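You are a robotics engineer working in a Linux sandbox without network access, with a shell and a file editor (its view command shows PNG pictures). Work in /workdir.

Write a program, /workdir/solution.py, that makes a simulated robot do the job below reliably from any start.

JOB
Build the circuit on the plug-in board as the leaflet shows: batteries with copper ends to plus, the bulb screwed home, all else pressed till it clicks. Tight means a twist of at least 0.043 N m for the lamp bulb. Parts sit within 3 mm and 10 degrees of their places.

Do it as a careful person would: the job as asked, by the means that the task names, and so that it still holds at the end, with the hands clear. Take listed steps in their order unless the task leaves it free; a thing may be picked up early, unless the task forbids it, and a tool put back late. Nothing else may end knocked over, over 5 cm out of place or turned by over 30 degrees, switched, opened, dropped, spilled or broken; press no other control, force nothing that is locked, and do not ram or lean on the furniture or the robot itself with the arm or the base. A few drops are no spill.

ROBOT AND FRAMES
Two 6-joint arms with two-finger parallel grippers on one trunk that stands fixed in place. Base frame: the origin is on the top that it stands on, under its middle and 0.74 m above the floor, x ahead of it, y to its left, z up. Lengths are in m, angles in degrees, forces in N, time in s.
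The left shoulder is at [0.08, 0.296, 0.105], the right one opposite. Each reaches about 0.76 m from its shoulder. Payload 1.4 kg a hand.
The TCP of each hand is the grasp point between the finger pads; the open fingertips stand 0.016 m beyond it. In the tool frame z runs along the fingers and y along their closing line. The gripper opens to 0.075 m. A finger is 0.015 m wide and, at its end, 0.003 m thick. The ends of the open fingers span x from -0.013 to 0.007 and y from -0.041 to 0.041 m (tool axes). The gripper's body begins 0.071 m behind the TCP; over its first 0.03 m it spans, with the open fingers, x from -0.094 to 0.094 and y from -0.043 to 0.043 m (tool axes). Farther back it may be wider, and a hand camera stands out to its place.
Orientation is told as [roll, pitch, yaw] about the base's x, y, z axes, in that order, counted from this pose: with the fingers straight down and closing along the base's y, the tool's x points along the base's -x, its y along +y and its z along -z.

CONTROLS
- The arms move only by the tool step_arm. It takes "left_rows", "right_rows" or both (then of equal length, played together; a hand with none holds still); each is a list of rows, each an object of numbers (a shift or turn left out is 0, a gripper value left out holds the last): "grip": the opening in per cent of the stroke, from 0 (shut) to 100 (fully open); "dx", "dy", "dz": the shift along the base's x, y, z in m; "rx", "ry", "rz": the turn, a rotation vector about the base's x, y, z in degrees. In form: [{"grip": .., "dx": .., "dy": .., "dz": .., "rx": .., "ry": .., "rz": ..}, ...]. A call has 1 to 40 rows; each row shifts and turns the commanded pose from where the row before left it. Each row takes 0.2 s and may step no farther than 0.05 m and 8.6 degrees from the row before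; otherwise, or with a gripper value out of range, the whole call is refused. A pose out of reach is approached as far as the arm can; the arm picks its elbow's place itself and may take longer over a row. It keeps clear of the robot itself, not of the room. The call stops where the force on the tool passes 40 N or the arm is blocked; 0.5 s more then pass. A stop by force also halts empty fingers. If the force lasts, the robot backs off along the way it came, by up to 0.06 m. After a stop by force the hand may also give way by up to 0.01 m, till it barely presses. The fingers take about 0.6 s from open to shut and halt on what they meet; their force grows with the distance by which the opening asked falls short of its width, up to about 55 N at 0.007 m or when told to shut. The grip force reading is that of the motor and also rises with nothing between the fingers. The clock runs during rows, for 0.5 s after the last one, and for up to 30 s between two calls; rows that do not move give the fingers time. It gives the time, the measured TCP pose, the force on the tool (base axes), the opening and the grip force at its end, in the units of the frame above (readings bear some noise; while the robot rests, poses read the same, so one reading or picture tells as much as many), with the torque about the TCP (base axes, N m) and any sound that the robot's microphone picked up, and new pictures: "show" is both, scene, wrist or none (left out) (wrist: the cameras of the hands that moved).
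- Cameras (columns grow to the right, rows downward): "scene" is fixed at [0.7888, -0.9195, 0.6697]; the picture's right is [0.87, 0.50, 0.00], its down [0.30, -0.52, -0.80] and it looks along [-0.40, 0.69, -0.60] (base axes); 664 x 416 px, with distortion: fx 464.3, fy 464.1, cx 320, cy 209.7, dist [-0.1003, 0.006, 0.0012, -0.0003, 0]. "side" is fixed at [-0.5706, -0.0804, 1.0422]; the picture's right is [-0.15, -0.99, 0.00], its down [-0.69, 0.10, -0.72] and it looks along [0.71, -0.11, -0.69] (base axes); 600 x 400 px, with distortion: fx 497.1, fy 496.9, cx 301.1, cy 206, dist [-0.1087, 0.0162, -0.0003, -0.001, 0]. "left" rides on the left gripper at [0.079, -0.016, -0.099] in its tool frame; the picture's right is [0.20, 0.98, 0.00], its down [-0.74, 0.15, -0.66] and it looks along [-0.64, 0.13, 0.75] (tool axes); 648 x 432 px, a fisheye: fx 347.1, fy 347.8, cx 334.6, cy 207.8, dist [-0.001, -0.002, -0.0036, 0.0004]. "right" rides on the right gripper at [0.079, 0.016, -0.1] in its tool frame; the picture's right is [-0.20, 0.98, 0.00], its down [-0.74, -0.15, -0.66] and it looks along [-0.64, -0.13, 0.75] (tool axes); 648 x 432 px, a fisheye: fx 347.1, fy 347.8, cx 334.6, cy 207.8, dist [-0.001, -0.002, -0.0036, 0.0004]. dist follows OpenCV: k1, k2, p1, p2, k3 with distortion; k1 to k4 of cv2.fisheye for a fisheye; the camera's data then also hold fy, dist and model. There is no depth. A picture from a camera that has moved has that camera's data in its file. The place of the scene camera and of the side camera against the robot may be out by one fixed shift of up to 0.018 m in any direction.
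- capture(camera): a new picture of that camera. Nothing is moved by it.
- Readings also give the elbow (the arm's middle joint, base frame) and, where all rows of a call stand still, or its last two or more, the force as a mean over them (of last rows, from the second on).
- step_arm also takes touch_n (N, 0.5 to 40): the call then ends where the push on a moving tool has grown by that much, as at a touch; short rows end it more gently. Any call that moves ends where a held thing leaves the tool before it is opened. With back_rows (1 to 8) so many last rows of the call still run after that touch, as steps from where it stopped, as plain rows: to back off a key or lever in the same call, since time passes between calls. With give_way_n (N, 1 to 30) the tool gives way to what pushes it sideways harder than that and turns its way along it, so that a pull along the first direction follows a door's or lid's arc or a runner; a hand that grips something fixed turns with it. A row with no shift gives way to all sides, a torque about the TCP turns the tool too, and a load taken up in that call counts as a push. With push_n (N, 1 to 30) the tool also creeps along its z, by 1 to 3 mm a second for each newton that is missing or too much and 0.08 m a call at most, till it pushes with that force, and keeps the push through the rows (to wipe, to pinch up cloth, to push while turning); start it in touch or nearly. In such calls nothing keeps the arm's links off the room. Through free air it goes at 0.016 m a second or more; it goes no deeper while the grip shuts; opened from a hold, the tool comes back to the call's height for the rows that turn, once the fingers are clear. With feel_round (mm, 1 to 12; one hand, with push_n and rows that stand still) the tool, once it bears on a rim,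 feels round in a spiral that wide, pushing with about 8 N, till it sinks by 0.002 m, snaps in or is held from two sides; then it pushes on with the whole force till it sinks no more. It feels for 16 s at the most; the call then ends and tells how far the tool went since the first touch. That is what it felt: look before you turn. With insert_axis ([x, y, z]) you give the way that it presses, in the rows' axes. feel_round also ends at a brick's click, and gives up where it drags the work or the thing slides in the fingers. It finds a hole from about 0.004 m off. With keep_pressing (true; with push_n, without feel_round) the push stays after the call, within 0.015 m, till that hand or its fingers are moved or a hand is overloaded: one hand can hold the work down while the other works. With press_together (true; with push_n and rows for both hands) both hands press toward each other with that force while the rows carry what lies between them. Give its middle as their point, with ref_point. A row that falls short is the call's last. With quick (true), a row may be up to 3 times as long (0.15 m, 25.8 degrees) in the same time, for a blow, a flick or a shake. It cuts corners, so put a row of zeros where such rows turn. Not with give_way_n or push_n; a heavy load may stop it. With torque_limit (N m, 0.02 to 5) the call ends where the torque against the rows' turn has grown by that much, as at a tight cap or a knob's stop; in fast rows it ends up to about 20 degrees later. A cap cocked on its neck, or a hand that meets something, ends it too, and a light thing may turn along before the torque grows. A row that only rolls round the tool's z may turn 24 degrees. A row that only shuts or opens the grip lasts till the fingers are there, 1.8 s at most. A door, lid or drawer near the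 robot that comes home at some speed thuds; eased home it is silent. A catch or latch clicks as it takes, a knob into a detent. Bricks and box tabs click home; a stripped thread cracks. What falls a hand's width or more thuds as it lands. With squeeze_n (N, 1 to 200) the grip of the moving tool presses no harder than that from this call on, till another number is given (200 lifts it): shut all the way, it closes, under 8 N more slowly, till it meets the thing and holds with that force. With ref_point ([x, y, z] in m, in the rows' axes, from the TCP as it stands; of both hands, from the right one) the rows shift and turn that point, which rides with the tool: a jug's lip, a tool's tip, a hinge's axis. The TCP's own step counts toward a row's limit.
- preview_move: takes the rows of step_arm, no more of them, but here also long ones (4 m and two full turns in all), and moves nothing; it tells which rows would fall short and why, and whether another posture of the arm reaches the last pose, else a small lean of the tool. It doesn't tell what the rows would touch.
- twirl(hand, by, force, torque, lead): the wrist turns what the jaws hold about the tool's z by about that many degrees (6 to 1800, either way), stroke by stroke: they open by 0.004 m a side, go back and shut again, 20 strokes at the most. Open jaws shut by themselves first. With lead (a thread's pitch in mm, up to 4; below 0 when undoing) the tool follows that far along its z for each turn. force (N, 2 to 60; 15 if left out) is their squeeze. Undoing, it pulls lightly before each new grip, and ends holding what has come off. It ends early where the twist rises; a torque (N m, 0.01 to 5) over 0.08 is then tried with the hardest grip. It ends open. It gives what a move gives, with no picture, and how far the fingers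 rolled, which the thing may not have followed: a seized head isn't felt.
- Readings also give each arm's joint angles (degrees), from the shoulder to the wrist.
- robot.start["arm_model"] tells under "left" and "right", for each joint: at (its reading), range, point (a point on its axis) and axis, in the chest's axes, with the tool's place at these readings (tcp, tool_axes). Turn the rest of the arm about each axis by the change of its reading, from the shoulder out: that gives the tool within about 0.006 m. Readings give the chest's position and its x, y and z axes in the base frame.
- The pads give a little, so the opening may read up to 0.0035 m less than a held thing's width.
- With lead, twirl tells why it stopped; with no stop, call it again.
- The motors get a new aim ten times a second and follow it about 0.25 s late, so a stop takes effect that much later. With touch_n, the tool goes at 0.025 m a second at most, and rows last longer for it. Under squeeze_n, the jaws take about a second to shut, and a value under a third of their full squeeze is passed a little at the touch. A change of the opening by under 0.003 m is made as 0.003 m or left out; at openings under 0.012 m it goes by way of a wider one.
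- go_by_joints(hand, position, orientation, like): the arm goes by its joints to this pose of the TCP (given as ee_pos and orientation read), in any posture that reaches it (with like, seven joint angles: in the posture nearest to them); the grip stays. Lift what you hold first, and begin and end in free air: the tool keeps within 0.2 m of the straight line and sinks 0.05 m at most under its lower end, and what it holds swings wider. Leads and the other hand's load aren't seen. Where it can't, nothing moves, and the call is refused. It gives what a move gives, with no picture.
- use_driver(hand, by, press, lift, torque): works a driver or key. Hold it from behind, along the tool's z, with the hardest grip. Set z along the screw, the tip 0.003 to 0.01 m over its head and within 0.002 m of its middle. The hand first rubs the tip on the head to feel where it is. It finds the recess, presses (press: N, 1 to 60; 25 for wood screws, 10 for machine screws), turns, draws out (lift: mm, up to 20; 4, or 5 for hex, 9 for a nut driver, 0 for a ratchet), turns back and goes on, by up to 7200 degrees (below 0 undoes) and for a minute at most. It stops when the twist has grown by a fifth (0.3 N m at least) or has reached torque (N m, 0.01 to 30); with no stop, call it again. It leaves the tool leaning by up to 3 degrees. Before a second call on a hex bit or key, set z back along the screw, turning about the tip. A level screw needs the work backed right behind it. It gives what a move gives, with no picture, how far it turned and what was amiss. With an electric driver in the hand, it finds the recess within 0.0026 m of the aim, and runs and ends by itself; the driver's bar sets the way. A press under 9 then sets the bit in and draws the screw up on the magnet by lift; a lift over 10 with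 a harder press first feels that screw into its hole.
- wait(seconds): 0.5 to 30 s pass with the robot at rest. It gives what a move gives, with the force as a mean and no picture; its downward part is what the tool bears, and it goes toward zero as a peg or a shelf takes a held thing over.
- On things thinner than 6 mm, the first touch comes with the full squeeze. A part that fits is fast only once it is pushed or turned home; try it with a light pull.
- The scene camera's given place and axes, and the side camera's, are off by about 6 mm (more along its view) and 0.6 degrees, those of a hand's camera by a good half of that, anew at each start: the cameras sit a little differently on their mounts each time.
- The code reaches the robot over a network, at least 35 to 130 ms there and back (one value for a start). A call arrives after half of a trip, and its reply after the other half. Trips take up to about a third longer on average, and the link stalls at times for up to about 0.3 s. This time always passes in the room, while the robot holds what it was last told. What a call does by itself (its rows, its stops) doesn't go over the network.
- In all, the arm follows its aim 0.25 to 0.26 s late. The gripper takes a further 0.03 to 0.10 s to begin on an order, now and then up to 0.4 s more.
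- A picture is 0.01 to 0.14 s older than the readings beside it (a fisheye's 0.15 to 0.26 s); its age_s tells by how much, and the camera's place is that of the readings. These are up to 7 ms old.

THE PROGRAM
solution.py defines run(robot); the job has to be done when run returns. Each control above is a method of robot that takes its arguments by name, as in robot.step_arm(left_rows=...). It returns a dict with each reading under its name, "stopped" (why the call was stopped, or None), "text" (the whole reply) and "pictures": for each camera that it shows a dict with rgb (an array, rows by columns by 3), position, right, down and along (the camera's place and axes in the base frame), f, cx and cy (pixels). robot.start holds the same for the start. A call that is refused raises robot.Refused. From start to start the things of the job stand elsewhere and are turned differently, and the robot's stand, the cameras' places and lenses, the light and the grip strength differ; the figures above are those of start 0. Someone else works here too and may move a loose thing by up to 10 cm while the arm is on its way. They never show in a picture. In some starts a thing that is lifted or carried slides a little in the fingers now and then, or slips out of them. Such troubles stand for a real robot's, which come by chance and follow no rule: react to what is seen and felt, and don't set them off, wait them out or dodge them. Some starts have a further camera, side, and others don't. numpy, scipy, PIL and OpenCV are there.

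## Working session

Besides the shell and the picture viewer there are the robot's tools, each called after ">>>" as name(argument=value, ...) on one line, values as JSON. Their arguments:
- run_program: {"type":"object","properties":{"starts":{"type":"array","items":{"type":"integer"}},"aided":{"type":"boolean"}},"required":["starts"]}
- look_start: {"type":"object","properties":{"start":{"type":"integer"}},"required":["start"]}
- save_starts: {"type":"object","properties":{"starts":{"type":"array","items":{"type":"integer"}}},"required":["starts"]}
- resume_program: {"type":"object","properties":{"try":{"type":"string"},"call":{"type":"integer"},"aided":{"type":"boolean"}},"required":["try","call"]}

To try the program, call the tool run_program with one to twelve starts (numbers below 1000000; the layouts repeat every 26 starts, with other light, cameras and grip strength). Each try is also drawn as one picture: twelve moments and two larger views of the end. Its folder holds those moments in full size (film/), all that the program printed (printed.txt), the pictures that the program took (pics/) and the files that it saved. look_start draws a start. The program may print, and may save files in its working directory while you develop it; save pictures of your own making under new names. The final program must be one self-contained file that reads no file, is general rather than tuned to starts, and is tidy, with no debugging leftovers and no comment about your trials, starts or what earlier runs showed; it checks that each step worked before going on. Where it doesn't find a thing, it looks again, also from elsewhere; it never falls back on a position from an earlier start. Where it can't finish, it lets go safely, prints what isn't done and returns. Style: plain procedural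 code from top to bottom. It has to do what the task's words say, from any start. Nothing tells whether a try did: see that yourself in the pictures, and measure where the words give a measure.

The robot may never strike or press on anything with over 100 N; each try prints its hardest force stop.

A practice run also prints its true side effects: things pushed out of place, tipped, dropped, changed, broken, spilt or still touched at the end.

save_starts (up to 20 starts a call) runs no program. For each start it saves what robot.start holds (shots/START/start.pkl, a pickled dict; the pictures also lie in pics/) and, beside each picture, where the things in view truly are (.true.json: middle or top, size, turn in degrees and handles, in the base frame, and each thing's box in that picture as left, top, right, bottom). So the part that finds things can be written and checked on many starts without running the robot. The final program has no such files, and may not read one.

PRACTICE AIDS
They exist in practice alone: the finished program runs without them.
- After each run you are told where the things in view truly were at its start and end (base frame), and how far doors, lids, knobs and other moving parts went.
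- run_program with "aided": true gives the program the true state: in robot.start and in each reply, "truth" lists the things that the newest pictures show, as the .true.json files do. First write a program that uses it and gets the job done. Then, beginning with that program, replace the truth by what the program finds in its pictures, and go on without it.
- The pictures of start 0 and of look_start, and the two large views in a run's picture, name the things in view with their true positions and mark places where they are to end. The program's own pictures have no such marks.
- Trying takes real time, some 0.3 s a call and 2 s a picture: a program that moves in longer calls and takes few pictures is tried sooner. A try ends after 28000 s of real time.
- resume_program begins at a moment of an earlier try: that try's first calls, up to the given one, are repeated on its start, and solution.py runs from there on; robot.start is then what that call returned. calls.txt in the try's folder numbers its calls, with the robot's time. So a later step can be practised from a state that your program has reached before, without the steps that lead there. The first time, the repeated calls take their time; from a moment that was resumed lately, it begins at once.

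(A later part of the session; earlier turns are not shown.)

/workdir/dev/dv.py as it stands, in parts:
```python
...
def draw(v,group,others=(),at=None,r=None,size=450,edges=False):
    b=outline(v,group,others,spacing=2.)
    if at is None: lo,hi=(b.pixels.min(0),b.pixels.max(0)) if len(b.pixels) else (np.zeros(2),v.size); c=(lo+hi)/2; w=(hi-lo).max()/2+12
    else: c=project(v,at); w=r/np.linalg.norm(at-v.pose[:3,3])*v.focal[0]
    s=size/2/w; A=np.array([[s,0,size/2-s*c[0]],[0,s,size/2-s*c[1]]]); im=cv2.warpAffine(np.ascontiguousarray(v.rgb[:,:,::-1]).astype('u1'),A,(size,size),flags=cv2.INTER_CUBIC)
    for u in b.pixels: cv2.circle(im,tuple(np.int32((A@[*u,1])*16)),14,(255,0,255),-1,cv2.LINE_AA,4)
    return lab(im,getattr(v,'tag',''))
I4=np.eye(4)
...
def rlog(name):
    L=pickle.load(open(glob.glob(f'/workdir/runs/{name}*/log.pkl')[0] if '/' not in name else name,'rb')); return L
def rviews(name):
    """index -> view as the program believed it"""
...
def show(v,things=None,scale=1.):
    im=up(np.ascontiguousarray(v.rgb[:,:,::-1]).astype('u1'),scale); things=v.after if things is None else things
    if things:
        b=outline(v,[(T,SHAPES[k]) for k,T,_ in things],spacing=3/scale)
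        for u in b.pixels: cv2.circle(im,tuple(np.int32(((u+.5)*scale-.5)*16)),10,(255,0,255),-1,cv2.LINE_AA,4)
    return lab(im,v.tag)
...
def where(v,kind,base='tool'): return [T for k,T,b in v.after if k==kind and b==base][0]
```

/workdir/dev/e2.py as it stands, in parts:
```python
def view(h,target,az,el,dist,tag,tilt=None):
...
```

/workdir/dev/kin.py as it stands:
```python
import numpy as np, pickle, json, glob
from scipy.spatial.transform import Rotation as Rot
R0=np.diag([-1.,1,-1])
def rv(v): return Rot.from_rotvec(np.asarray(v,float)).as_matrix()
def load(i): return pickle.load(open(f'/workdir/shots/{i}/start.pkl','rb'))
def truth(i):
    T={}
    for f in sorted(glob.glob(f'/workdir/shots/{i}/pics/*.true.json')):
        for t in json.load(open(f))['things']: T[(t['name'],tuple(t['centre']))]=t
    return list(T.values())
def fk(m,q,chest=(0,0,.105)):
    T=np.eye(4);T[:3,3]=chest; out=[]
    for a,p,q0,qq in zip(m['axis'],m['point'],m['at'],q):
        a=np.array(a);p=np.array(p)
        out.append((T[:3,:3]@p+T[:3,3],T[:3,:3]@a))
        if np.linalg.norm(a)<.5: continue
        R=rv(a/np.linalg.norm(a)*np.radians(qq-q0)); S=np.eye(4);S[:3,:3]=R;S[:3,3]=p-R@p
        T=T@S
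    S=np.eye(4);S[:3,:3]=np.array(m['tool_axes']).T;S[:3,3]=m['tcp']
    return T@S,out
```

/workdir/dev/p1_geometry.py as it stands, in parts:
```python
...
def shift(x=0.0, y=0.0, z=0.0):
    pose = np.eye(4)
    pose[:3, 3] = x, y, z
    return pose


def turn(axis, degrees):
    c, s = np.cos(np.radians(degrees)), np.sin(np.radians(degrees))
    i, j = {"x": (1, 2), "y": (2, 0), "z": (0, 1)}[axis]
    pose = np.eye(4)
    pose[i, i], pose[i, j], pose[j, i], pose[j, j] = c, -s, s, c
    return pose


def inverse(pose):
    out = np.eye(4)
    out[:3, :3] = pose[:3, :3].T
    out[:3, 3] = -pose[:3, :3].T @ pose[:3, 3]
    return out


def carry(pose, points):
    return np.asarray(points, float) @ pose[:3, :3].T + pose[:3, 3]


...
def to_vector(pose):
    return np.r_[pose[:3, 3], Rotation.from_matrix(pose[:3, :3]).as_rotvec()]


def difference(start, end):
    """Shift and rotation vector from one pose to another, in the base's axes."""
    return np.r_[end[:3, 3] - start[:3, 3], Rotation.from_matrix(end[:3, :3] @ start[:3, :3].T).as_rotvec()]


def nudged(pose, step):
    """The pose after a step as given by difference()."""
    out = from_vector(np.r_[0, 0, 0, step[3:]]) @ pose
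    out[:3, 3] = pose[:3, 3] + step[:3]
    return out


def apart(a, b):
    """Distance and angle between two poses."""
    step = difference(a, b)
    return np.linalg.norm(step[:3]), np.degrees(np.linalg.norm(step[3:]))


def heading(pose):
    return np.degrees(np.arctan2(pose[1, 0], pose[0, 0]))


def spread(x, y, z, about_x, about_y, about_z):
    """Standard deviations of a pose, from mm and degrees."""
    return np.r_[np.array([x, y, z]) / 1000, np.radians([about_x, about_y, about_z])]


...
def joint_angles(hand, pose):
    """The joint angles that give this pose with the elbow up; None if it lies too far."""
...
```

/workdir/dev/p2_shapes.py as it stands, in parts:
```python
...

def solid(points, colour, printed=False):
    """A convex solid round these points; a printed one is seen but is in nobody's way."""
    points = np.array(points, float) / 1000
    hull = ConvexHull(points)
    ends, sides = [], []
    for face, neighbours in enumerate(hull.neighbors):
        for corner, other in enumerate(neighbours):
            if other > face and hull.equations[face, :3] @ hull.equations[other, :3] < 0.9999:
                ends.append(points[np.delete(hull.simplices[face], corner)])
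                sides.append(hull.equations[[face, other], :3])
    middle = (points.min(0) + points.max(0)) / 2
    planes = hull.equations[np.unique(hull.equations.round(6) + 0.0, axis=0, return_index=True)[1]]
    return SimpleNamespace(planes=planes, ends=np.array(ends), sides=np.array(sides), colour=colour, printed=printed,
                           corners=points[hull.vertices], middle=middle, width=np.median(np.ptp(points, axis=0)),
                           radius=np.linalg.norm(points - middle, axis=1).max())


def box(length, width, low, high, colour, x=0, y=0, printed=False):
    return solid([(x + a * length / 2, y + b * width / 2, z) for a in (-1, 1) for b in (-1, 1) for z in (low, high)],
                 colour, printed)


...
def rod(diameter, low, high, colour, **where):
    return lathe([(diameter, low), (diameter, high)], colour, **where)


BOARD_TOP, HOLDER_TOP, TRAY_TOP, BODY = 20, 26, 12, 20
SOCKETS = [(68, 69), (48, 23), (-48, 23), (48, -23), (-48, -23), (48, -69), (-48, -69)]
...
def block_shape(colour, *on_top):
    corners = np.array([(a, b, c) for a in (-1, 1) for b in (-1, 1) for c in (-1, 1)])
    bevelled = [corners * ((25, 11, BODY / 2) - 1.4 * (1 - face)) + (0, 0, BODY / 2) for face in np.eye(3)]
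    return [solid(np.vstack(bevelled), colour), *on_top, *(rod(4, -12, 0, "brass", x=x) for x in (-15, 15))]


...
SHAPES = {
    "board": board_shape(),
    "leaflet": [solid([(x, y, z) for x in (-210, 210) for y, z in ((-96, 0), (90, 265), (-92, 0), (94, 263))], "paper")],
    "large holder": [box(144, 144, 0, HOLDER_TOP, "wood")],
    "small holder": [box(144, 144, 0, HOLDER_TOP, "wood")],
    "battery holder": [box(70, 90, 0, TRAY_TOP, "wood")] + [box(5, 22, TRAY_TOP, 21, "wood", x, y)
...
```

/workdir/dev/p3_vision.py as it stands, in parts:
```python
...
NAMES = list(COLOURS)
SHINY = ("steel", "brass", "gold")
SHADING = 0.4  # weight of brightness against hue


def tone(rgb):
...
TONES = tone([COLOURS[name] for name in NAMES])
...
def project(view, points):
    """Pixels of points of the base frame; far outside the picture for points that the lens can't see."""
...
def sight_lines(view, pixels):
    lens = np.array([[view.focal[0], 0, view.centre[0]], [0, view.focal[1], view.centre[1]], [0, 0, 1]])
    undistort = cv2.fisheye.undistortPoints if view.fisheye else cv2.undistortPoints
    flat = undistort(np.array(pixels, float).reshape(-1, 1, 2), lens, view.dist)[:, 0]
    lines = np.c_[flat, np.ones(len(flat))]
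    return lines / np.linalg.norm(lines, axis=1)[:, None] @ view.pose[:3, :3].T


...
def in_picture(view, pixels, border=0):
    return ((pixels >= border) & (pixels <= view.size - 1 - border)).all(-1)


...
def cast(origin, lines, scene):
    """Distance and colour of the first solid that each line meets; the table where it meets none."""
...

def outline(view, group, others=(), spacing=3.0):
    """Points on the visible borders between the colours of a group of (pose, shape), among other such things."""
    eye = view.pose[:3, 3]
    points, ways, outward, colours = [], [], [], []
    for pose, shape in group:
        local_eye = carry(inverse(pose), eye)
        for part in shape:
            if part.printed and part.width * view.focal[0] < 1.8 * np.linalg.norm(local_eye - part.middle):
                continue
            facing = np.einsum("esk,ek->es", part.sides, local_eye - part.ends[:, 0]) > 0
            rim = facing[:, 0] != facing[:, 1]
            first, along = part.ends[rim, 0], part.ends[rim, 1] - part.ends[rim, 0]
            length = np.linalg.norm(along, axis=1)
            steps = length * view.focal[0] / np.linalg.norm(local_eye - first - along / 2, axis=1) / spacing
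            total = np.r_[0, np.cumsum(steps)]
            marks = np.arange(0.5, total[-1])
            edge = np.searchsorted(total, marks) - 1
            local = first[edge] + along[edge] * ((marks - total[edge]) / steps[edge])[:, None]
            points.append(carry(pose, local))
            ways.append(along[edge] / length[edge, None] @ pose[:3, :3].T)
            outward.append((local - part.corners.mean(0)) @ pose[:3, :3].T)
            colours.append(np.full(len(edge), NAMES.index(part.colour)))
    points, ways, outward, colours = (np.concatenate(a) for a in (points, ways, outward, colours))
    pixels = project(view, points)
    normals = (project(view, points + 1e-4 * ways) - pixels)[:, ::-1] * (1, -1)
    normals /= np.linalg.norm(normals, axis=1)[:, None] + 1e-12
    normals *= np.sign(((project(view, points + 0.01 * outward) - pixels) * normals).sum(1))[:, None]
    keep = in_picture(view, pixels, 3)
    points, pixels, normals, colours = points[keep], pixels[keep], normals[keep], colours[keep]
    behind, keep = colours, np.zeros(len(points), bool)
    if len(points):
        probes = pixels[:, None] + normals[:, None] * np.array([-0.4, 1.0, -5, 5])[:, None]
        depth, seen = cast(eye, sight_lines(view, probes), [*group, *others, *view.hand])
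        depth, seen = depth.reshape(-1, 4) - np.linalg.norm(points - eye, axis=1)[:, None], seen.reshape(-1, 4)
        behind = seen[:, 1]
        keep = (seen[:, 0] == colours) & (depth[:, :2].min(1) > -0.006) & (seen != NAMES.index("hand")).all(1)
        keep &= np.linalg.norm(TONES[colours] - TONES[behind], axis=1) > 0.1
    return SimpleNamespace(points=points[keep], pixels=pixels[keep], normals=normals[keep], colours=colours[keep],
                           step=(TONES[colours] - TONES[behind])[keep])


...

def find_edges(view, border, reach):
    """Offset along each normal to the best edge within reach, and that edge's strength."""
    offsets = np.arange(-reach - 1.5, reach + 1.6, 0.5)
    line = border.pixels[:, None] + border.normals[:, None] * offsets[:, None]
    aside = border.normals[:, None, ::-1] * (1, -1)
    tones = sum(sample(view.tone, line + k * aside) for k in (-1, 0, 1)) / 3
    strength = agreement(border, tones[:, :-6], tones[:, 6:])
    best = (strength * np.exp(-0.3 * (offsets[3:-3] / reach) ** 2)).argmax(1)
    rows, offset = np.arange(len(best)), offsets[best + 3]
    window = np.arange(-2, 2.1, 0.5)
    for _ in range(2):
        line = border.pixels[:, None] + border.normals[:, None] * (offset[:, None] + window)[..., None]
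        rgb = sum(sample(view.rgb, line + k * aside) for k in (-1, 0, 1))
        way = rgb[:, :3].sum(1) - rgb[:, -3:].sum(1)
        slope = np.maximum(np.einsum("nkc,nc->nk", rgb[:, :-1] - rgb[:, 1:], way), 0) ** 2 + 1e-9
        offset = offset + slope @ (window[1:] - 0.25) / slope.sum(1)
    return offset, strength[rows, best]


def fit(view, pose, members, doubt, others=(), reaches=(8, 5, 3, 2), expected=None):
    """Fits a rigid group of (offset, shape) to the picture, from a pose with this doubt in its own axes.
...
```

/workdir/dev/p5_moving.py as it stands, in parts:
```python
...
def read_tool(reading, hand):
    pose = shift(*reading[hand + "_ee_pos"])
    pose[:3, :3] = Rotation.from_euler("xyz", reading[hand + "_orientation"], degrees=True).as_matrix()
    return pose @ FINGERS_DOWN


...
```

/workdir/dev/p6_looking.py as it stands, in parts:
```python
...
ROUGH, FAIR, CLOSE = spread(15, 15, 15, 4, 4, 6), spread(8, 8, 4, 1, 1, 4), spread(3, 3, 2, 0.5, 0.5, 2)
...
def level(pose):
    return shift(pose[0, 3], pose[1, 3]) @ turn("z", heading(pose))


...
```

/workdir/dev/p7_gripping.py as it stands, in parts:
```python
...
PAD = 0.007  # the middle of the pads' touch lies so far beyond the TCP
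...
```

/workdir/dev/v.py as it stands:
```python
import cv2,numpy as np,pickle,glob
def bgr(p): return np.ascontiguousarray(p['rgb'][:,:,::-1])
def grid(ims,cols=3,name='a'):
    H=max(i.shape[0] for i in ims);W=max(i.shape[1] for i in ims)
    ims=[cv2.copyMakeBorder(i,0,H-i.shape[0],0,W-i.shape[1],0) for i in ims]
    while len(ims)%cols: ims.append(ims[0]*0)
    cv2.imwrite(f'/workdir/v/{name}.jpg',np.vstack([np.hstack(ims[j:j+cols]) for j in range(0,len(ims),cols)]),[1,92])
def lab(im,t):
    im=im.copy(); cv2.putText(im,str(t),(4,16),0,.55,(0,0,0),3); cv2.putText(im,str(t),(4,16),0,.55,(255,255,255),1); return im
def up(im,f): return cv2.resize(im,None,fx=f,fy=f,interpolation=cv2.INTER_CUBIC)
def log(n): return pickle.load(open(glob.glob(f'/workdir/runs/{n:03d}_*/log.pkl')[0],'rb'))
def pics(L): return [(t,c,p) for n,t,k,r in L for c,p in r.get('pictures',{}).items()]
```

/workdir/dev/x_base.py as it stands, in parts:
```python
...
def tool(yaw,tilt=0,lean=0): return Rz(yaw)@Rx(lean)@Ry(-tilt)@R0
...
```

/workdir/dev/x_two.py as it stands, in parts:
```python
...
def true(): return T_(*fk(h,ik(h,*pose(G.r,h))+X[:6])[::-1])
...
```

View /workdir/v/a.jpg

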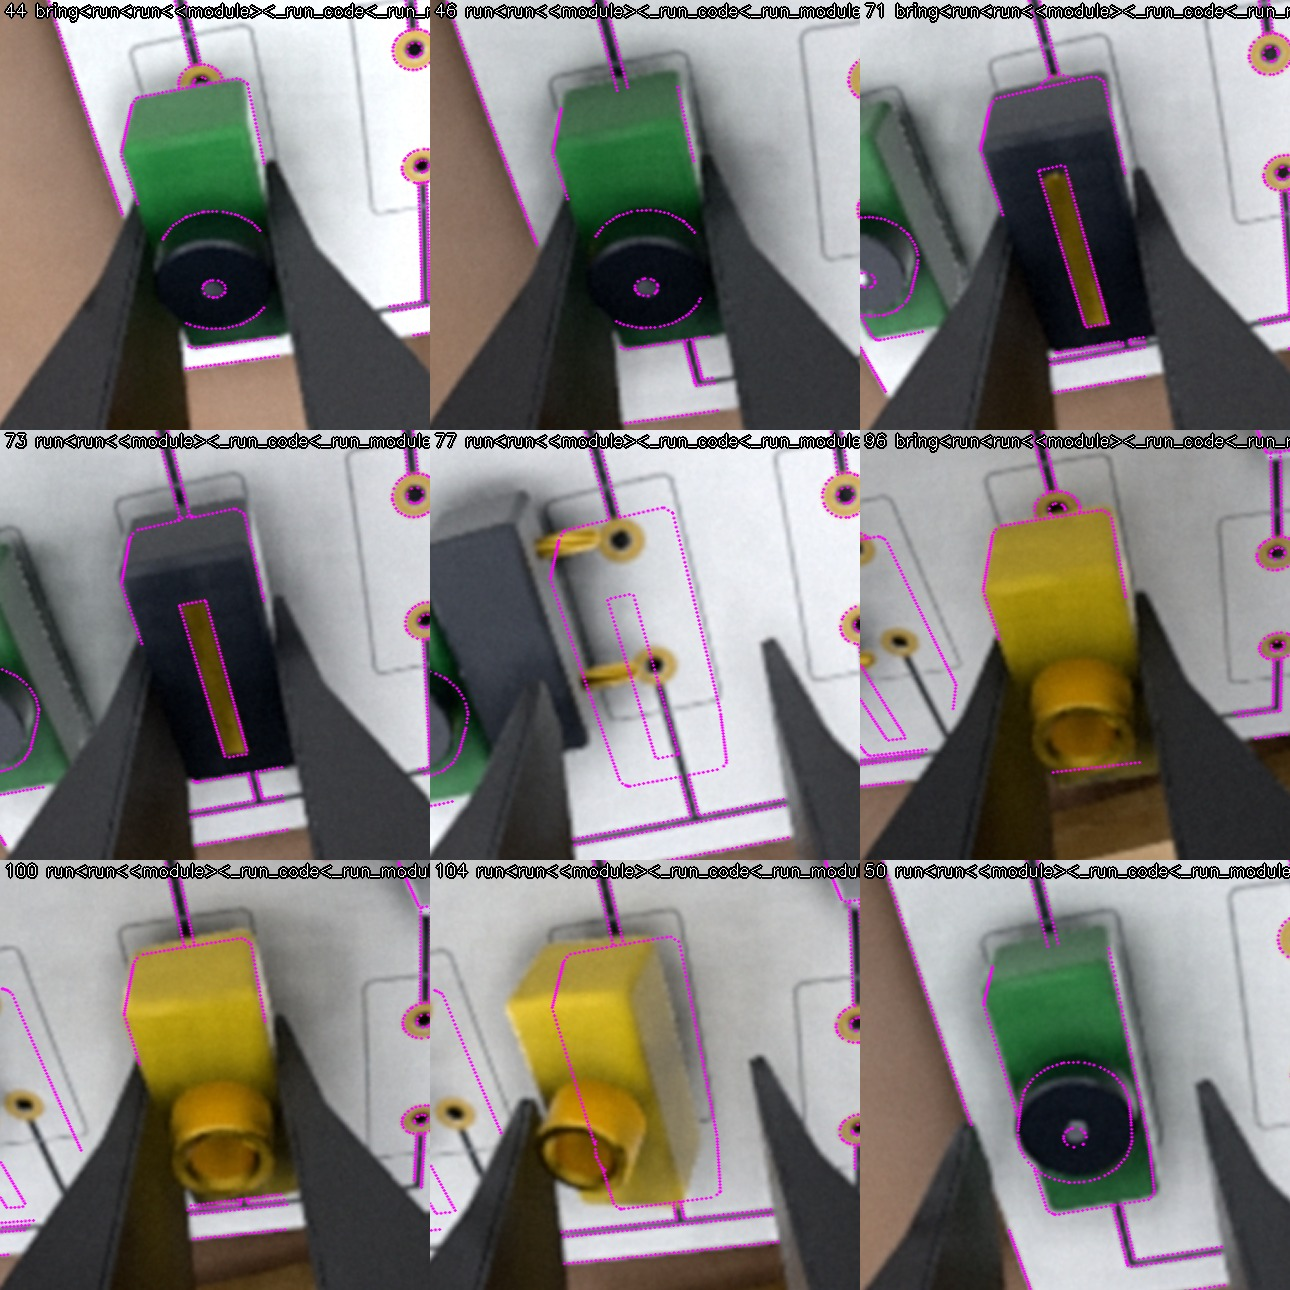

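```bash
cd /workdir/dev; cat > t22.py <<'EOF'
from dv import *
import sys
L=rlog(sys.argv[1]); h=sys.argv[2]
st=pickle.load(open(glob.glob('/workdir/runs/%s*/start.pkl'%sys.argv[1])[0],'rb'))
cmd=read_tool(st,h); qm0=joint_angles(h,cmd); qc0=qm0
np.set_printoptions(precision=2,suppress=True,linewidth=200,floatmode='fixed',sign=' ')
for i,(n,s,kw,r,sn) in enumerate(L[:int(sys.argv[4])]):
    if n!='step_arm' or h+'_rows' not in kw: continue
    for row in kw[h+'_rows']: cmd=nudged(cmd,np.r_[[row.get(k,0) for k in ('dx','dy','dz')],np.radians([row.get(k,0) for k in ('rx','ry','rz')])])
    m=read_tool(r,h); qm=joint_angles(h,m); qc=joint_angles(h,cmd)
    if i>=int(sys.argv[3]): print('%3d %-8s'%(i+1,s.split('<')[1][:8]),'dcmd',np.clip(qc-qc0,-9,9),'lag',qc-qm,difference(m,cmd)[:3]*1e3,'S' if r['stopped'] else '')
    if r['stopped'] or 'push_n' in kw: cmd=m; qc=qm
    qc0=qc
EOF
python t22.py 010_start0 right 24 72
```

```text
 25 open_to  dcmd [ 0.00  0.00  0.00  0.00  0.00  0.00] lag [-0.04 -0.55  0.52 -0.33  0.13 -0.08] [-0.56 -0.90 -0.35] 
 26          dcmd [ 9.00  9.00 -8.54  9.00  0.30 -9.00] lag [ 0.03  0.06  0.13 -0.11  0.13 -0.19] [ 0.27 -0.10 -0.75] 
 27 open_to  dcmd [ 0.00  0.00  0.00  0.00  0.00  0.00] lag [-0.03  0.07  0.13 -0.06  0.09  0.04] [ 0.17 -0.50 -0.85] 
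 29 slide    dcmd [-0.36  1.45  3.56 -5.08  0.45  0.20] lag [-0.12 -0.10  0.48 -0.42  0.27  0.02] [ 0.93 -1.13 -1.51] 
 30 slide    dcmd [-0.09 -0.18  0.36 -0.36  0.18 -0.02] lag [-0.27 -0.25  0.35 -0.30 -0.13  0.02] [ 0.60 -0.86 -0.48] 
 32 slide    dcmd [-0.32  1.66  6.12 -8.17 -0.50  0.16] lag [-0.25  0.15  0.37 -0.45 -0.29 -0.02] [ 0.12 -0.47 -2.34] 
 33 slide    dcmd [ 0.03  0.38  0.02 -0.14 -0.16 -0.04] lag [-0.25  0.03  0.32 -0.37 -0.27 -0.06] [ 0.24 -0.49 -1.60] 
 34 take     dcmd [ 0.00  0.00  0.00  0.00  0.00  0.00] lag [-0.26  0.01  0.35 -0.37 -0.27 -0.07] [ 0.24 -0.59 -1.60] 
 35 slide    dcmd [-0.23 -2.30 -6.90  9.00 -0.00 -0.23] lag [-0.26 -0.15 -0.38  0.29 -0.25 -0.05] [ 0.73  0.35  2.21] 
 36          dcmd [-9.00  4.84 -3.05 -0.01  2.00  9.00] lag [-0.33  0.26 -0.40  0.29 -0.11 -0.10] [ 0.77 -1.41  0.59] 
 38 slide    dcmd [-0.45  0.35  4.44 -4.90 -0.51 -0.31] lag [-0.50  0.02  0.24 -0.23 -0.39 -0.45] [-0.36 -1.52 -0.80] 
 39 slide    dcmd [-0.18 -0.23  0.63 -0.52 -0.29 -0.34] lag [-0.31 -0.15  0.13 -0.10 -0.22 -0.43] [-0.29 -1.04  0.30] 
 40 slide    dcmd [ 0.19 -0.17 -0.11  0.13  0.17  0.02] lag [-0.09 -0.34  0.05 -0.03  0.03 -0.38] [-0.12 -0.65  1.31] 
 42 slide    dcmd [ 0.37 -0.14 -0.25  0.40  0.38  0.17] lag [ 0.02 -0.33 -0.16  0.06  0.01 -0.16] [ 0.70 -0.02  2.12] 
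 43 slide    dcmd [ 0.11  0.01 -0.21  0.09 -0.02  0.22] lag [-0.03 -0.37  0.05 -0.07 -0.05  0.10] [ 0.41  0.02  1.52] 
 45 run      dcmd [ 0.00  0.00  0.00  0.00  0.00  0.00] lag [ 0.75 -1.91 -2.75  3.92  0.78  0.17] [  0.01   1.52  20.02] 
 47 run      dcmd [ 0.00  0.00  0.00  0.00  0.00  0.00] lag [ 0.00 -0.01 -0.02  0.02  0.00  0.00] [ 0.00  0.00  0.10] 
 48 open_to  dcmd [ 0.00  0.00  0.00  0.00  0.00  0.00] lag [ 0.05 -0.33 -0.40  1.32 -0.03 -0.18] [-3.00  0.50  3.50] 
 49 slide    dcmd [-0.12 -2.42 -6.67  9.00  0.00 -0.12] lag [ 0.12 -1.76 -1.94  3.71 -0.31  0.62] [-4.17  2.03 17.36] 
 51          dcmd [ 9.00 -9.00  9.00  9.00 -0.40 -9.00] lag [ 2.52  0.59 -3.65  3.37  1.02  2.80] [-6.08  2.49 14.67] 
 52 open_to  dcmd [ 0.00  0.00  0.00  0.00  0.00  0.00] lag [ 2.56  0.60 -3.66  3.36  1.02  2.83] [-6.18  2.59 14.67] 
 54 slide    dcmd [ 1.82  0.70  5.39 -6.36  0.52  1.10] lag [ 2.11  0.71 -3.59  3.23  0.96  2.84] [-4.78  3.56 13.89] 
 55 slide    dcmd [-0.41  0.35 -0.09 -0.26 -0.07  0.04] lag [ 2.08  0.75 -3.81  3.48  0.97  2.85] [-4.68  3.62 14.72] 
 57 slide    dcmd [ 0.83  1.35  7.45 -9.00  0.56  0.95] lag [ 2.31  0.13 -2.48  2.49  1.18  2.87] [-5.09  3.25 10.55] 
 58 slide    dcmd [ 0.27 -0.16  1.10 -1.24  0.20  0.05] lag [ 2.09  0.78 -1.97  1.74  0.95  2.77] [-5.01  3.08  6.29] 
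 59 slide    dcmd [-0.24  0.64  0.51 -0.77 -0.25 -0.11] lag [ 1.88  1.43 -1.57  1.10  0.55  2.49] [-5.33  3.20  2.43] 
 60 take     dcmd [ 0.00  0.00  0.00  0.00  0.00  0.00] lag [ 1.92  1.48 -1.66  0.37  1.17  2.39] [-2.73  6.20  2.73] 
 61 slide    dcmd [-0.31 -2.28 -7.60  9.00 -0.01 -0.31] lag [ 2.16  0.38 -4.16  3.78  1.18  2.73] [-4.03  4.46 17.33] 
 62          dcmd [-9.00  9.00 -9.00  3.07 -0.14  9.00] lag [ 0.90  0.42 -4.03  4.56  0.29  1.84] [-3.82  2.41 16.28] 
 63          dcmd [-9.00  9.00 -9.00  1.40 -0.91  9.00] lag [ 0.15 -0.99 -2.48  4.15 -0.84  1.02] [-4.82  3.54 17.25] 
 65 slide    dcmd [-1.42  2.92  2.27 -3.23 -2.60 -1.06] lag [ 0.08 -1.27 -1.61  3.57 -1.01  0.77] [-5.22  3.68 15.56] 
 66 slide    dcmd [-0.05 -0.00  0.43 -0.44 -0.18 -0.21] lag [ 0.07 -1.22 -1.49  3.38 -1.19  0.60] [-5.12  4.02 14.88] 
 67 slide    dcmd [-0.02  0.07  0.11 -0.19 -0.18 -0.17] lag [ 0.11 -1.24 -1.97  3.76 -0.87  0.38] [-4.32  3.27 16.69] 
 69 slide    dcmd [ 0.14 -1.80  1.18 -1.05 -0.23  0.10] lag [ 0.14 -1.87 -1.41  3.28 -0.99  0.76] [-4.80  3.92 17.62] 
 70 slide    dcmd [ 0.03 -0.67  0.64 -0.52 -0.12  0.38] lag [ 0.27 -1.74 -1.65  3.51 -0.82  0.77] [-4.78  4.17 17.66] 
 72 run      dcmd [ 0.00  0.00  0.00  0.00  0.00  0.00] lag [ 0.43 -2.57 -3.18  6.19 -0.14  1.85] [-6.48  3.57 28.26] 
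```

```bash
cd /workdir/dev; cat > t21.py <<'EOF'
from dv import *
L=rlog('010_start0')
for i in range(54,62):
    n,s,kw,r,sn=L[i]
    if n=='step_arm': print(i+1,r['right_ee_pos'],r['right_force'],r['right_ft_torque'],r['right_finger_gap'],r['right_joint angles'],r['stopped'])
V=rviews('010_start0')
grid([show(V[k]) for k in (31,56)],2)
EOF
python t21.py
```

```text
55 [0.1315, -0.1239, 0.0792] [-0.9, -0.5, 0.8] [0.01, -0.01, 0.01] 0.038 [74.1, -14.4, 0.0, 126.8, 64.7, 85.2, -52.0] None
57 [0.131, -0.1204, 0.0466] [0.5, -0.8, 5.9] [-0.04, 0.09, 0.01] 0.0382 [74.7, -12.5, 0.0, 132.9, 56.0, 85.5, -51.0] None
58 [0.1305, -0.1206, 0.0467] [-0.8, 0.4, 9.5] [-0.22, 0.13, -0.04] 0.038 [75.2, -13.3, 0.0, 133.6, 55.5, 85.9, -50.9] None
59 [0.1309, -0.1209, 0.0463] [-2.5, 0.0, 14.5] [-0.33, 0.12, -0.07] 0.0382 [75.2, -13.3, 0.0, 133.6, 55.4, 86.1, -50.8] None
60 [0.1283, -0.1239, 0.046] [-2.3, -0.3, 14.4] [-0.12, 0.22, 0.01] 0.0212 [75.1, -13.3, 0.0, 133.7, 56.1, 85.5, -50.7] None
61 [0.1304, -0.1239, 0.0716] [-1.0, 0.2, -1.5] [0.04, 0.03, -0.01] 0.0212 [74.6, -14.5, 0.0, 128.6, 62.6, 85.4, -51.3] None
62 [0.2369, -0.1413, 0.1067] [2.3, 1.6, 1.2] [0.05, -0.04, 0.08] 0.0212 [37.9, -4.6, 0.0, 112.5, 64.9, 86.2, 7.5] None
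```

View /workdir/v/a.jpg

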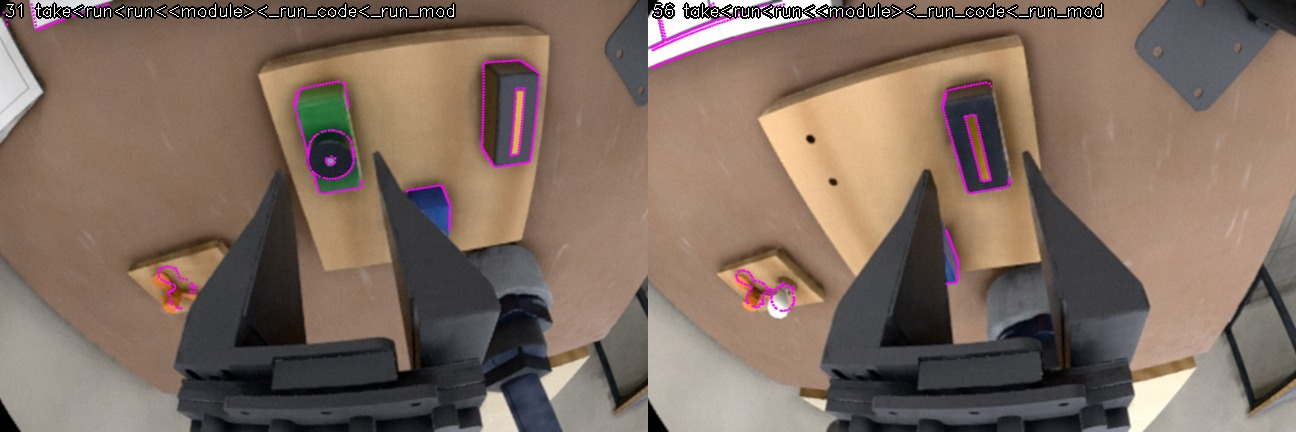

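```bash
cd /workdir/dev; python - <<'EOF'
s=open('p2_shapes.py').read()
s=s.replace("BOARD_TOP, HOLDER_TOP, TRAY_TOP, BODY = 20, 26, 12, 20","BOARD_TOP, HOLDER_TOP, TRAY_TOP, BODY = 22, 26, 12, 20")
s=s.replace("def solid(points, colour, printed=False):\n    \"\"\"A convex solid round these points; a printed one is seen but is in nobody's way.\"\"\"","def solid(points, colour, printed=False, gloss=0.0):\n    \"\"\"A convex solid round these points.\n\n    A printed one is seen but is in nobody's way.  Faces seen at a cosine under gloss mirror what lies behind them.\n    \"\"\"")
s=s.replace("corners=points[hull.vertices], middle=middle,","gloss=gloss, corners=points[hull.vertices], middle=middle,")
s=s.replace("solid(np.vstack(bevelled), colour)","solid(np.vstack(bevelled), colour, gloss=0.2)")
open('p2_shapes.py','w').write(s)
s=open('p3_vision.py').read()
a=s.index("def outline("); b=s.index("def find_edges(")
s=s[:a]+'''def outline(view, group, others=(), spacing=3.0):
    """Points on the visible borders between the colours of a group of (pose, shape), among other such things."""
    eye = view.pose[:3, 3]
    points, ways, outward, colours, mirrored = [], [], [], [], []
    for pose, shape in group:
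        local_eye = carry(inverse(pose), eye)
        for part in shape:
            distance = np.linalg.norm(local_eye - part.middle)
            if part.printed and part.width * view.focal[0] < 1.8 * distance:
                continue
            facing = np.einsum("esk,ek->es", part.sides, local_eye - part.ends[:, 0]) / distance
            rim = (facing[:, 0] > part.gloss) != (facing[:, 1] > part.gloss)
            first, along = part.ends[rim, 0], part.ends[rim, 1] - part.ends[rim, 0]
            length = np.linalg.norm(along, axis=1)
            steps = length * view.focal[0] / np.linalg.norm(local_eye - first - along / 2, axis=1) / spacing
            total = np.r_[0, np.cumsum(steps)]
            marks = np.arange(0.5, total[-1])
            edge = np.searchsorted(total, marks) - 1
            local = first[edge] + along[edge] * ((marks - total[edge]) / steps[edge])[:, None]
            points.append(carry(pose, local))
            ways.append(along[edge] / length[edge, None] @ pose[:3, :3].T)
            outward.append((local - part.corners.mean(0)) @ pose[:3, :3].T)
            colours.append(np.full(len(edge), NAMES.index(part.colour)))
            mirrored.append(facing[rim].min(1)[edge] > 0)
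    points, ways, outward, colours, mirrored = (np.concatenate(a) for a in (points, ways, outward, colours, mirrored))
    pixels = project(view, points)
    normals = (project(view, points + 1e-4 * ways) - pixels)[:, ::-1] * (1, -1)
    normals /= np.linalg.norm(normals, axis=1)[:, None] + 1e-12
    normals *= np.sign(((project(view, points + 0.01 * outward) - pixels) * normals).sum(1))[:, None]
    keep = in_picture(view, pixels, 3)
    points, pixels, normals, colours, mirrored = (a[keep] for a in (points, pixels, normals, colours, mirrored))
    behind, keep = colours, np.zeros(len(points), bool)
    if len(points):
        probes = pixels[:, None] + normals[:, None] * np.array([-0.4, 1.0, -4, 4, 9])[:, None]
        depth, seen = cast(eye, sight_lines(view, probes), [*group, *others, *view.hand])
        depth, seen = depth.reshape(-1, 5) - np.linalg.norm(points - eye, axis=1)[:, None], seen.reshape(-1, 5)
        behind = np.where(mirrored, seen[:, 4], seen[:, 1])
        keep = (seen[:, 0] == colours) & (depth[:, :2].min(1) > -0.006) & (seen[:, :4] != NAMES.index("hand")).all(1)
        keep &= np.linalg.norm(TONES[colours] - TONES[behind], axis=1) > (0.01 if view.fisheye else FAINT)
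    return SimpleNamespace(points=points[keep], pixels=pixels[keep], normals=normals[keep], colours=colours[keep],
                           step=(TONES[colours] - TONES[behind])[keep])


def agreement(border, inner, outer):
    """How well pairs of tones across each border point show the expected step, from 0 to about 1.

    Between colours that are much alike, shading decides the step, so any step will do.
    """
    size = np.linalg.norm(border.step, axis=1)[:, None]
    found = inner - outer
    whole = np.linalg.norm(found, axis=2)
    along = np.einsum("nkc,nc->nk", found, border.step / size)
    across = np.sqrt(np.maximum(whole ** 2 - along ** 2, 0))
    return np.where(size > FAINT, np.maximum(along - 0.5 * across, 0) / size, whole / 0.18)


'''+s[b:]
s=s.replace("SHADING = 0.4  # weight of brightness against hue\n","SHADING = 0.4  # weight of brightness against hue\nFAINT = 0.11  # colours whose tones differ by less are much alike\n")
open('p3_vision.py','w').write(s)
EOF
cat > t23.py <<'EOF'
from dv import *
V=rviews('010_start0'); np.set_printoptions(precision=2,suppress=True,floatmode='fixed',sign=' ')
def grp(v,root):
    T=[T for k,T,b in v.after if k==root][0]
    if root=='board': T=T@shift(z=-.002)
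    return T,[(I4,SHAPES[root])]+[(inverse(T)@P,SHAPES[k]) for k,P,b in v.after if b==root and root!='board']
ims=[]
for k,root in ((28,'small holder'),(31,'small holder'),(53,'small holder'),(56,'small holder'),(80,'large holder'),(83,'large holder')):
    v=V[k]; T,m=grp(v,root); f=fit(v,level(T),m,FAIR,(),(14,10,7,5,3,2,2))
    print(k,root,f.pose[:3,3]*1e3,to_vector(inverse(level(f.pose))@f.pose)[3:]*57.3,heading(f.pose),f.share,f.count)
    for o,sh in m[1:]:
        g=fit(v,f.pose@o,[(I4,sh)],spread(6,6,6,.2,.2,3),[(f.pose@a,b) for a,b in m if a is not o],(4,3,2,2))
        if g.count>70: print('     ',[n for n in SHAPES if SHAPES[n] is sh][0],to_vector(inverse(f.pose@o)@g.pose)*U,'%.2f'%g.share,g.count)
    v.after=[([n for n in SHAPES if SHAPES[n] is sh][0],f.pose@o,None) for o,sh in m]; ims.append(show(v))
for k,kind,x,y in ((44,'buzzer',48,-69),(46,'buzzer',48,-69),(68,'link',48,-23),(71,'link',48,-23),(73,'link',48,-23),(92,'lamp',48,23),(96,'lamp',48,23),(100,'lamp',48,23)):
    v=V[k]; T,m=grp(v,'board'); P=where(v,kind); b=fit(v,T,m,FAIR,[(P,SHAPES[kind])],(5,3,2,2)).pose
    pad=v.tool@shift(z=PAD); o=inverse(pad)@P
    f=fit(v,pad,[(o,SHAPES[kind])],spread(6,2,6,1.5,4,1.5),[(b,SHAPES['board'])],(7,5,3,2,2,2)); P2=f.pose@o
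    G=b@shift(x/1e3,y/1e3,.022); G=G if apart(G,P2)[1]<90 else G@turn('z',180)
    print(k,kind,to_vector(inverse(G)@P2)*U,'in tool',to_vector(inverse(v.tool)@P2)[:3]*1e3,'%.2f'%f.share,f.count)
grid([ims[i] for i in (1,3,4,5)],2)
EOF
python t23.py
```

```text
28 small holder [154.06 -74.73  -1.81] [-0.25 -0.14 -0.00] -48.3261275695251 0.797583081570997 662
      link [-1.92 -1.94 -4.13  0.02  0.00 -0.03] 0.85 109
      buzzer [-0.88  0.25 -2.25  0.00 -0.02  0.12] 0.73 149
31 small holder [154.96 -75.29  -1.76] [-0.25 -0.11 -0.00] -48.473073666623236 0.7862165963431786 711
      link [-2.52 -2.62 -4.61  0.03  0.00 -0.22] 0.83 118
      buzzer [-0.70  0.12 -1.87  0.01  0.02  0.19] 0.80 182
53 small holder [153.75 -73.79  -1.95] [ 0.30 -0.13  0.00] -48.298543385534046 0.8543046357615894 453
      link [-2.24  0.55 -4.22 -0.00  0.00  0.10] 0.88 143
56 small holder [154.42 -74.78  -2.06] [ 0.25 -0.07  0.00] -48.55688264527622 0.8004246284501062 471
      link [-2.14  0.64 -3.84 -0.00  0.02 -0.13] 0.88 166
80 large holder [ 548.24 -377.15   -2.36] [ 0.20  0.12 -0.00] -46.47952714433208 0.7088757396449704 845
      lamp [-1.58  0.29  1.14 -0.01 -0.03  0.53] 0.83 162
      switch [ 5.07 -0.46 -5.10 -0.00 -0.00  0.02] 0.83 112
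      link [ 2.12  2.05 -4.72 -0.01 -0.00 -0.01] 0.89 108
      link [ 3.63  1.79 -4.16 -0.02  0.00 -0.32] 0.89 85
83 large holder [ 548.09 -375.32   -2.08] [ 0.33 -0.26  0.00] -46.343763245580064 0.6599326599326599 891
      lamp [ 0.41 -0.26 -2.30 -0.02  0.00  1.08] 0.67 162
      switch [ 5.49 -0.41 -5.25 -0.00 -0.01  0.55] 0.68 117
      link [ 2.67  2.36 -4.53 -0.01  0.01 -0.07] 0.86 118
      link [-0.56  0.69 -1.19  0.00  0.00 -0.07] 0.58 119
44 buzzer [-0.72  0.41 17.98  0.40 -0.30  0.51] in tool [-1.03 -0.57 19.87] 0.74 131
46 buzzer [-0.97  0.37 -0.18  0.70 -0.88 -0.07] in tool [-1.41 -0.79 20.26] 0.62 130
68 link [ 1.47 -0.15 15.93  1.11 -1.90 -0.90] in tool [ 2.05 -0.95 18.82] 0.93 162
71 link [ 2.74 -0.39 20.00 -0.67 -1.78 -1.04] in tool [ 2.07 -0.96 19.00] 0.94 162
73 link [ 1.57 -1.72 10.42 -1.18 -1.60 -0.27] in tool [ 1.87 -1.04 18.99] 0.86 159
92 lamp [-2.27  1.03 20.52  0.19  1.92  1.26] in tool [-0.02 -0.42 21.56] 0.76 135
96 lamp [-4.14  1.95 21.73 -0.84 -1.54  0.08] in tool [-0.40 -1.23 22.09] 0.74 131
100 lamp [-1.64  2.34  8.87 -0.90 -0.85  1.37] in tool [-1.52 -1.51 21.33] 0.70 128
```

```bash
cd /workdir/dev; cat > t24.py <<'EOF'
from dv import *
V=rviews('010_start0')
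def grp(v,root):
    T=[T for k,T,b in v.after if k==root][0]
    return T,[(I4,SHAPES[root])]+[(inverse(T)@P,SHAPES[k]) for k,P,b in v.after if b==root and root!='board']
ims=[]
for k,root,idx in ((56,'small holder',[2]),(31,'small holder',[2,3]),(83,'large holder',[1,2,3])):
    v=V[k]; T,m=grp(v,root); f=fit(v,level(T),m,FAIR,(),(14,10,7,5,3,2,2))
    f=fit(v,f.pose,m[:1],FAIR,[(f.pose@a,b) for a,b in m[1:]],(3,2,2)); print(f.pose[:3,3]*1e3,f.share)
    v.tag=str(k)
    for i in idx: ims.append(draw(v,[(f.pose@a,b) for a,b in m],at=(f.pose@m[i][0]@shift(z=.012))[:3,3],r=.034,size=430))
grid(ims,3)
EOF
python t24.py
```

```text
[154.3358 -74.8074  -2.0872] 0.9722222222222222
[154.9111 -75.2149  -1.6757] 0.984472049689441
[ 548.0823 -375.3144   -2.1693] 0.9647887323943662
```

View /workdir/v/a.jpg

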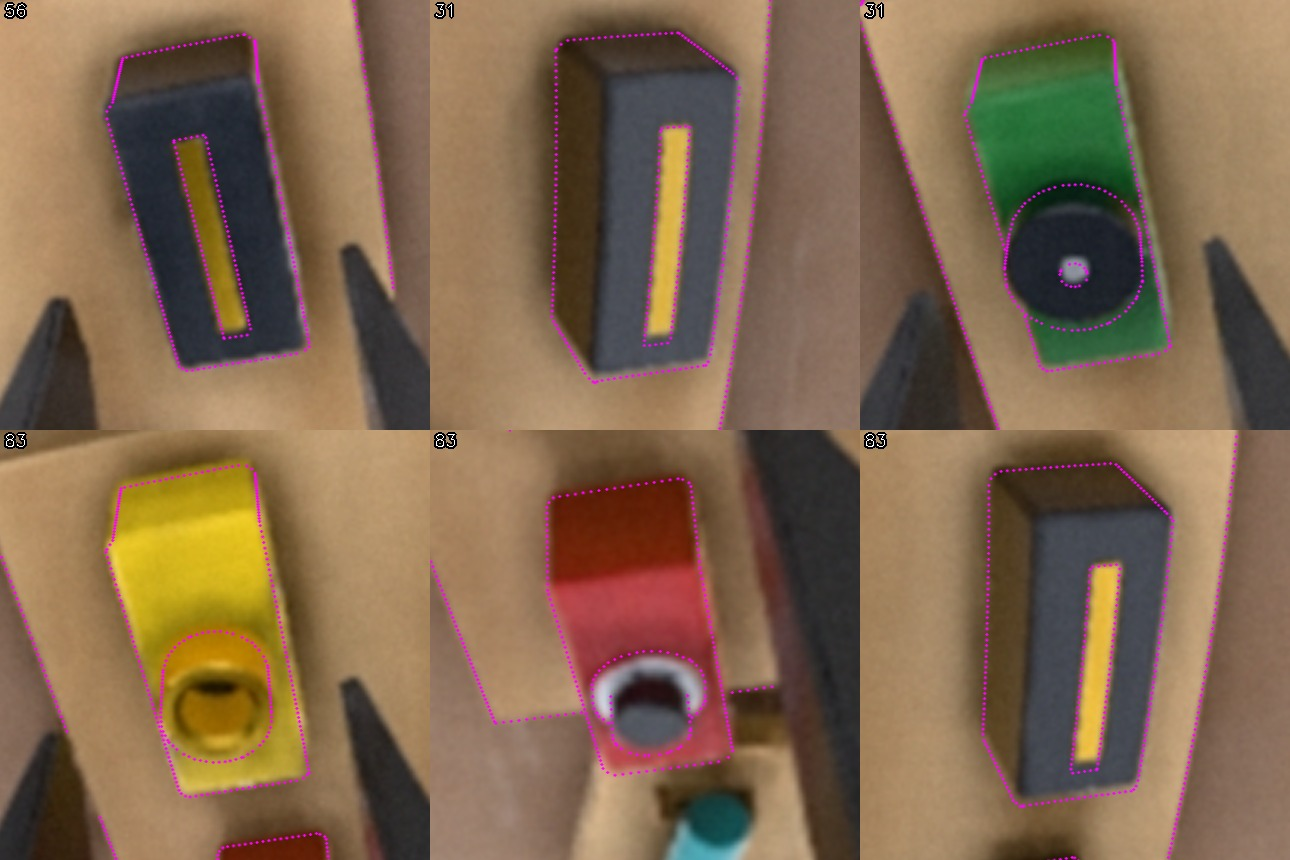

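```bash
cd /workdir/dev; cat >> dv.py <<'EOF'
def tune2(make,P,cases,steps=(.8,.4,.2),reach=2.5):
    """cases: (view, pose, kind, others); make(**P)->dict kind->shape"""
    P=dict(P)
    def tot(P):
        S=make(**P); a=n=0
        for v,T,k,oth in cases:
            b=outline(v,[(T,S[k])],oth,spacing=1.5)
            if len(b.points)<5: continue
            o,s=find_edges(v,b,reach); w=np.clip((s-.15)/.3,0,1); a+=(w*np.minimum(o*o,2.)+(1-w)*1).sum(); n+=len(o)
        return a/n
    best=tot(P); print('start %.3f'%best)
    for st in steps:
      for rep in range(2):
        for k in P:
            for sg in (1,-1):
                moved=False
                while True:
                    Q=dict(P);Q[k]=round(Q[k]+sg*st,2)
                    try: c=tot(Q)
                    except Exception: break
                    if c<best-3e-4: best,P,moved=c,Q,True
                    else: break
                if moved: break
    print('%.3f'%best,P); return P
EOF
cat > t25.py <<'EOF'
from dv import *
V=rviews('010_start0')
def grp(v,root):
    T=[T for k,T,b in v.after if k==root][0]
    return T,[(I4,SHAPES[root])]+[(inverse(T)@P,SHAPES[k]) for k,P,b in v.after if b==root and root!='board']
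cases=[]
for k,root in ((28,'small holder'),(31,'small holder'),(53,'small holder'),(56,'small holder'),(80,'large holder'),(83,'large holder')):
    v=V[k]; T,m=grp(v,root); f=fit(v,level(T),m,FAIR,(),(14,10,7,5,3,2,2))
    f=fit(v,f.pose,m[:1],FAIR,[(f.pose@a,b) for a,b in m[1:]],(3,2,2))
    for o,sh in m[1:]:
        kind=[n for n in SHAPES if SHAPES[n] is sh][0]
        if kind!='motor': cases.append((v,f.pose@o,kind,[(f.pose@a,b) for a,b in m if a is not o]))
def make(L,W,H,bv,sl,sw,sh,bd,bh,ld,lh,cd,ch,kd,kh,z0):
    corners = np.array([(a, b, c) for a in (-1, 1) for b in (-1, 1) for c in (-1, 1)])
    body=lambda c:[solid(np.vstack([corners * ((L/2, W/2, (H-z0)/2) - bv * (1 - face)) + (0, 0, (H+z0) / 2) for face in np.eye(3)]),c,gloss=.2)]
    return {'link':body('black')+[box(sl,sw,H,H+max(sh,.05),'gold',printed=True)],'buzzer':body('green')+[rod(bd,H,bh,'black'),rod(4,bh,bh+.1,'steel',printed=True)],
            'lamp':body('yellow')+[rod(ld,H,lh,'gold')],'switch':body('red')+[rod(cd,H,ch,'steel'),rod(kd,H,kh,'black')]}
tune2(make,dict(H=20,L=50,W=22,bv=1.4,sl=36,sw=4.5,sh=.3,bd=20,bh=29,ld=16,lh=31,cd=17.5,ch=22.5,kd=11.8,kh=29,z0=0),cases)
EOF
time python t25.py; python - <<'EOF'
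import sys; sys.path.insert(0,'/workdir/dev')
from kin import truth
import collections
d=collections.defaultdict(list)
for i in range(26):
    for t in truth(i): d[t['name']].append((tuple(t['size']),tuple(t['foot_top_z']),t['centre'][2]))
for k,v in d.items(): print(k,collections.Counter(v).most_common(3))
EOF
```

```text
start 0.907
0.687 {'H': 20.6, 'L': 53.2, 'W': 21.2, 'bv': 1.4, 'sl': 36.6, 'sw': 4.3, 'sh': -0.5, 'bd': 20.4, 'bh': 27.0, 'ld': 17.2, 'lh': 32.8, 'cd': 16.7, 'ch': 22.5, 'kd': 11.2, 'kh': 27.8, 'z0': 1.2}
circuit board [(((0.24, 0.19, 0.04), (0.0, 0.04), 0.02), 26)]
battery [(((0.048, 0.014, 0.014), (0.015, 0.031), 0.023), 52)]
switch block [(((0.05, 0.022, 0.041), (0.014, 0.055), 0.035), 26)]
link block [(((0.05, 0.022, 0.032), (0.014, 0.046), 0.03), 78)]
lamp block [(((0.05, 0.022, 0.043), (0.014, 0.057), 0.036), 26)]
motor block [(((0.05, 0.022, 0.068), (0.014, 0.082), 0.048), 26)]
buzzer block [(((0.05, 0.022, 0.041), (0.014, 0.055), 0.035), 26)]
lamp bulb [(((0.02, 0.019, 0.035), (0.012, 0.047), 0.03), 26)]
toy propeller [(((0.047, 0.052, 0.022), (0.012, 0.034), 0.023), 26)]
bulb holder [(((0.07, 0.11, 0.021), (0.0, 0.021), 0.011), 24)]
leaflet [(((0.42, 0.193, 0.265), (0.0, 0.265), 0.133), 22)]
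small block holder [(((0.144, 0.144, 0.026), (0.0, 0.026), 0.013), 26)]
large block holder [(((0.144, 0.144, 0.026), (0.0, 0.026), 0.013), 23)]
battery holder [(((0.07, 0.09, 0.021), (0.0, 0.021), 0.011), 5)]
real	0m13.256s
user	0m13.127s
sys	0m0.307s
```

```bash
cd /workdir/dev; sed -i 's/+(1-w)\*1).sum()/+(1-w)*2).sum()/' dv.py; sed -i 's/^def make(L,W,H,/def make(H,/; s/dict(H=20,L=50,W=22,/dict(H=20,/; s/^    corners = np/    L,W=50,22; corners = np/' t25.py; time python t25.py
cat >> t25.py <<'EOF'
EOF
python - <<'EOF'
import json
d=json.load(open('/workdir/shots/0/pics/000_scene.true.json'))
print(d['things'][4]); print(d['things'][9])
EOF
```

```text
start 1.209
0.896 {'H': 19.8, 'bv': 2.2, 'sl': 35.6, 'sw': 3.9, 'sh': 1.5, 'bd': 20.4, 'bh': 27.0, 'ld': 17.6, 'lh': 28.6, 'cd': 15.9, 'ch': 22.9, 'kd': 11.2, 'kh': 27.8, 'z0': 15.6}
{'name': 'link block', 'centre': [0.142, -0.126, 0.03], 'size': [0.05, 0.022, 0.032], 'yaw': -47.0, 'tilt': 0, 'foot_top_z': [0.014, 0.046], 'box': [253, 157, 264, 173]}
{'name': 'buzzer block', 'centre': [0.208, -0.064, 0.035], 'size': [0.05, 0.022, 0.041], 'yaw': -47.0, 'tilt': 0, 'foot_top_z': [0.014, 0.055], 'box': [287, 152, 299, 168]}
real	0m12.288s
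user	0m12.192s
sys	0m0.287s
```

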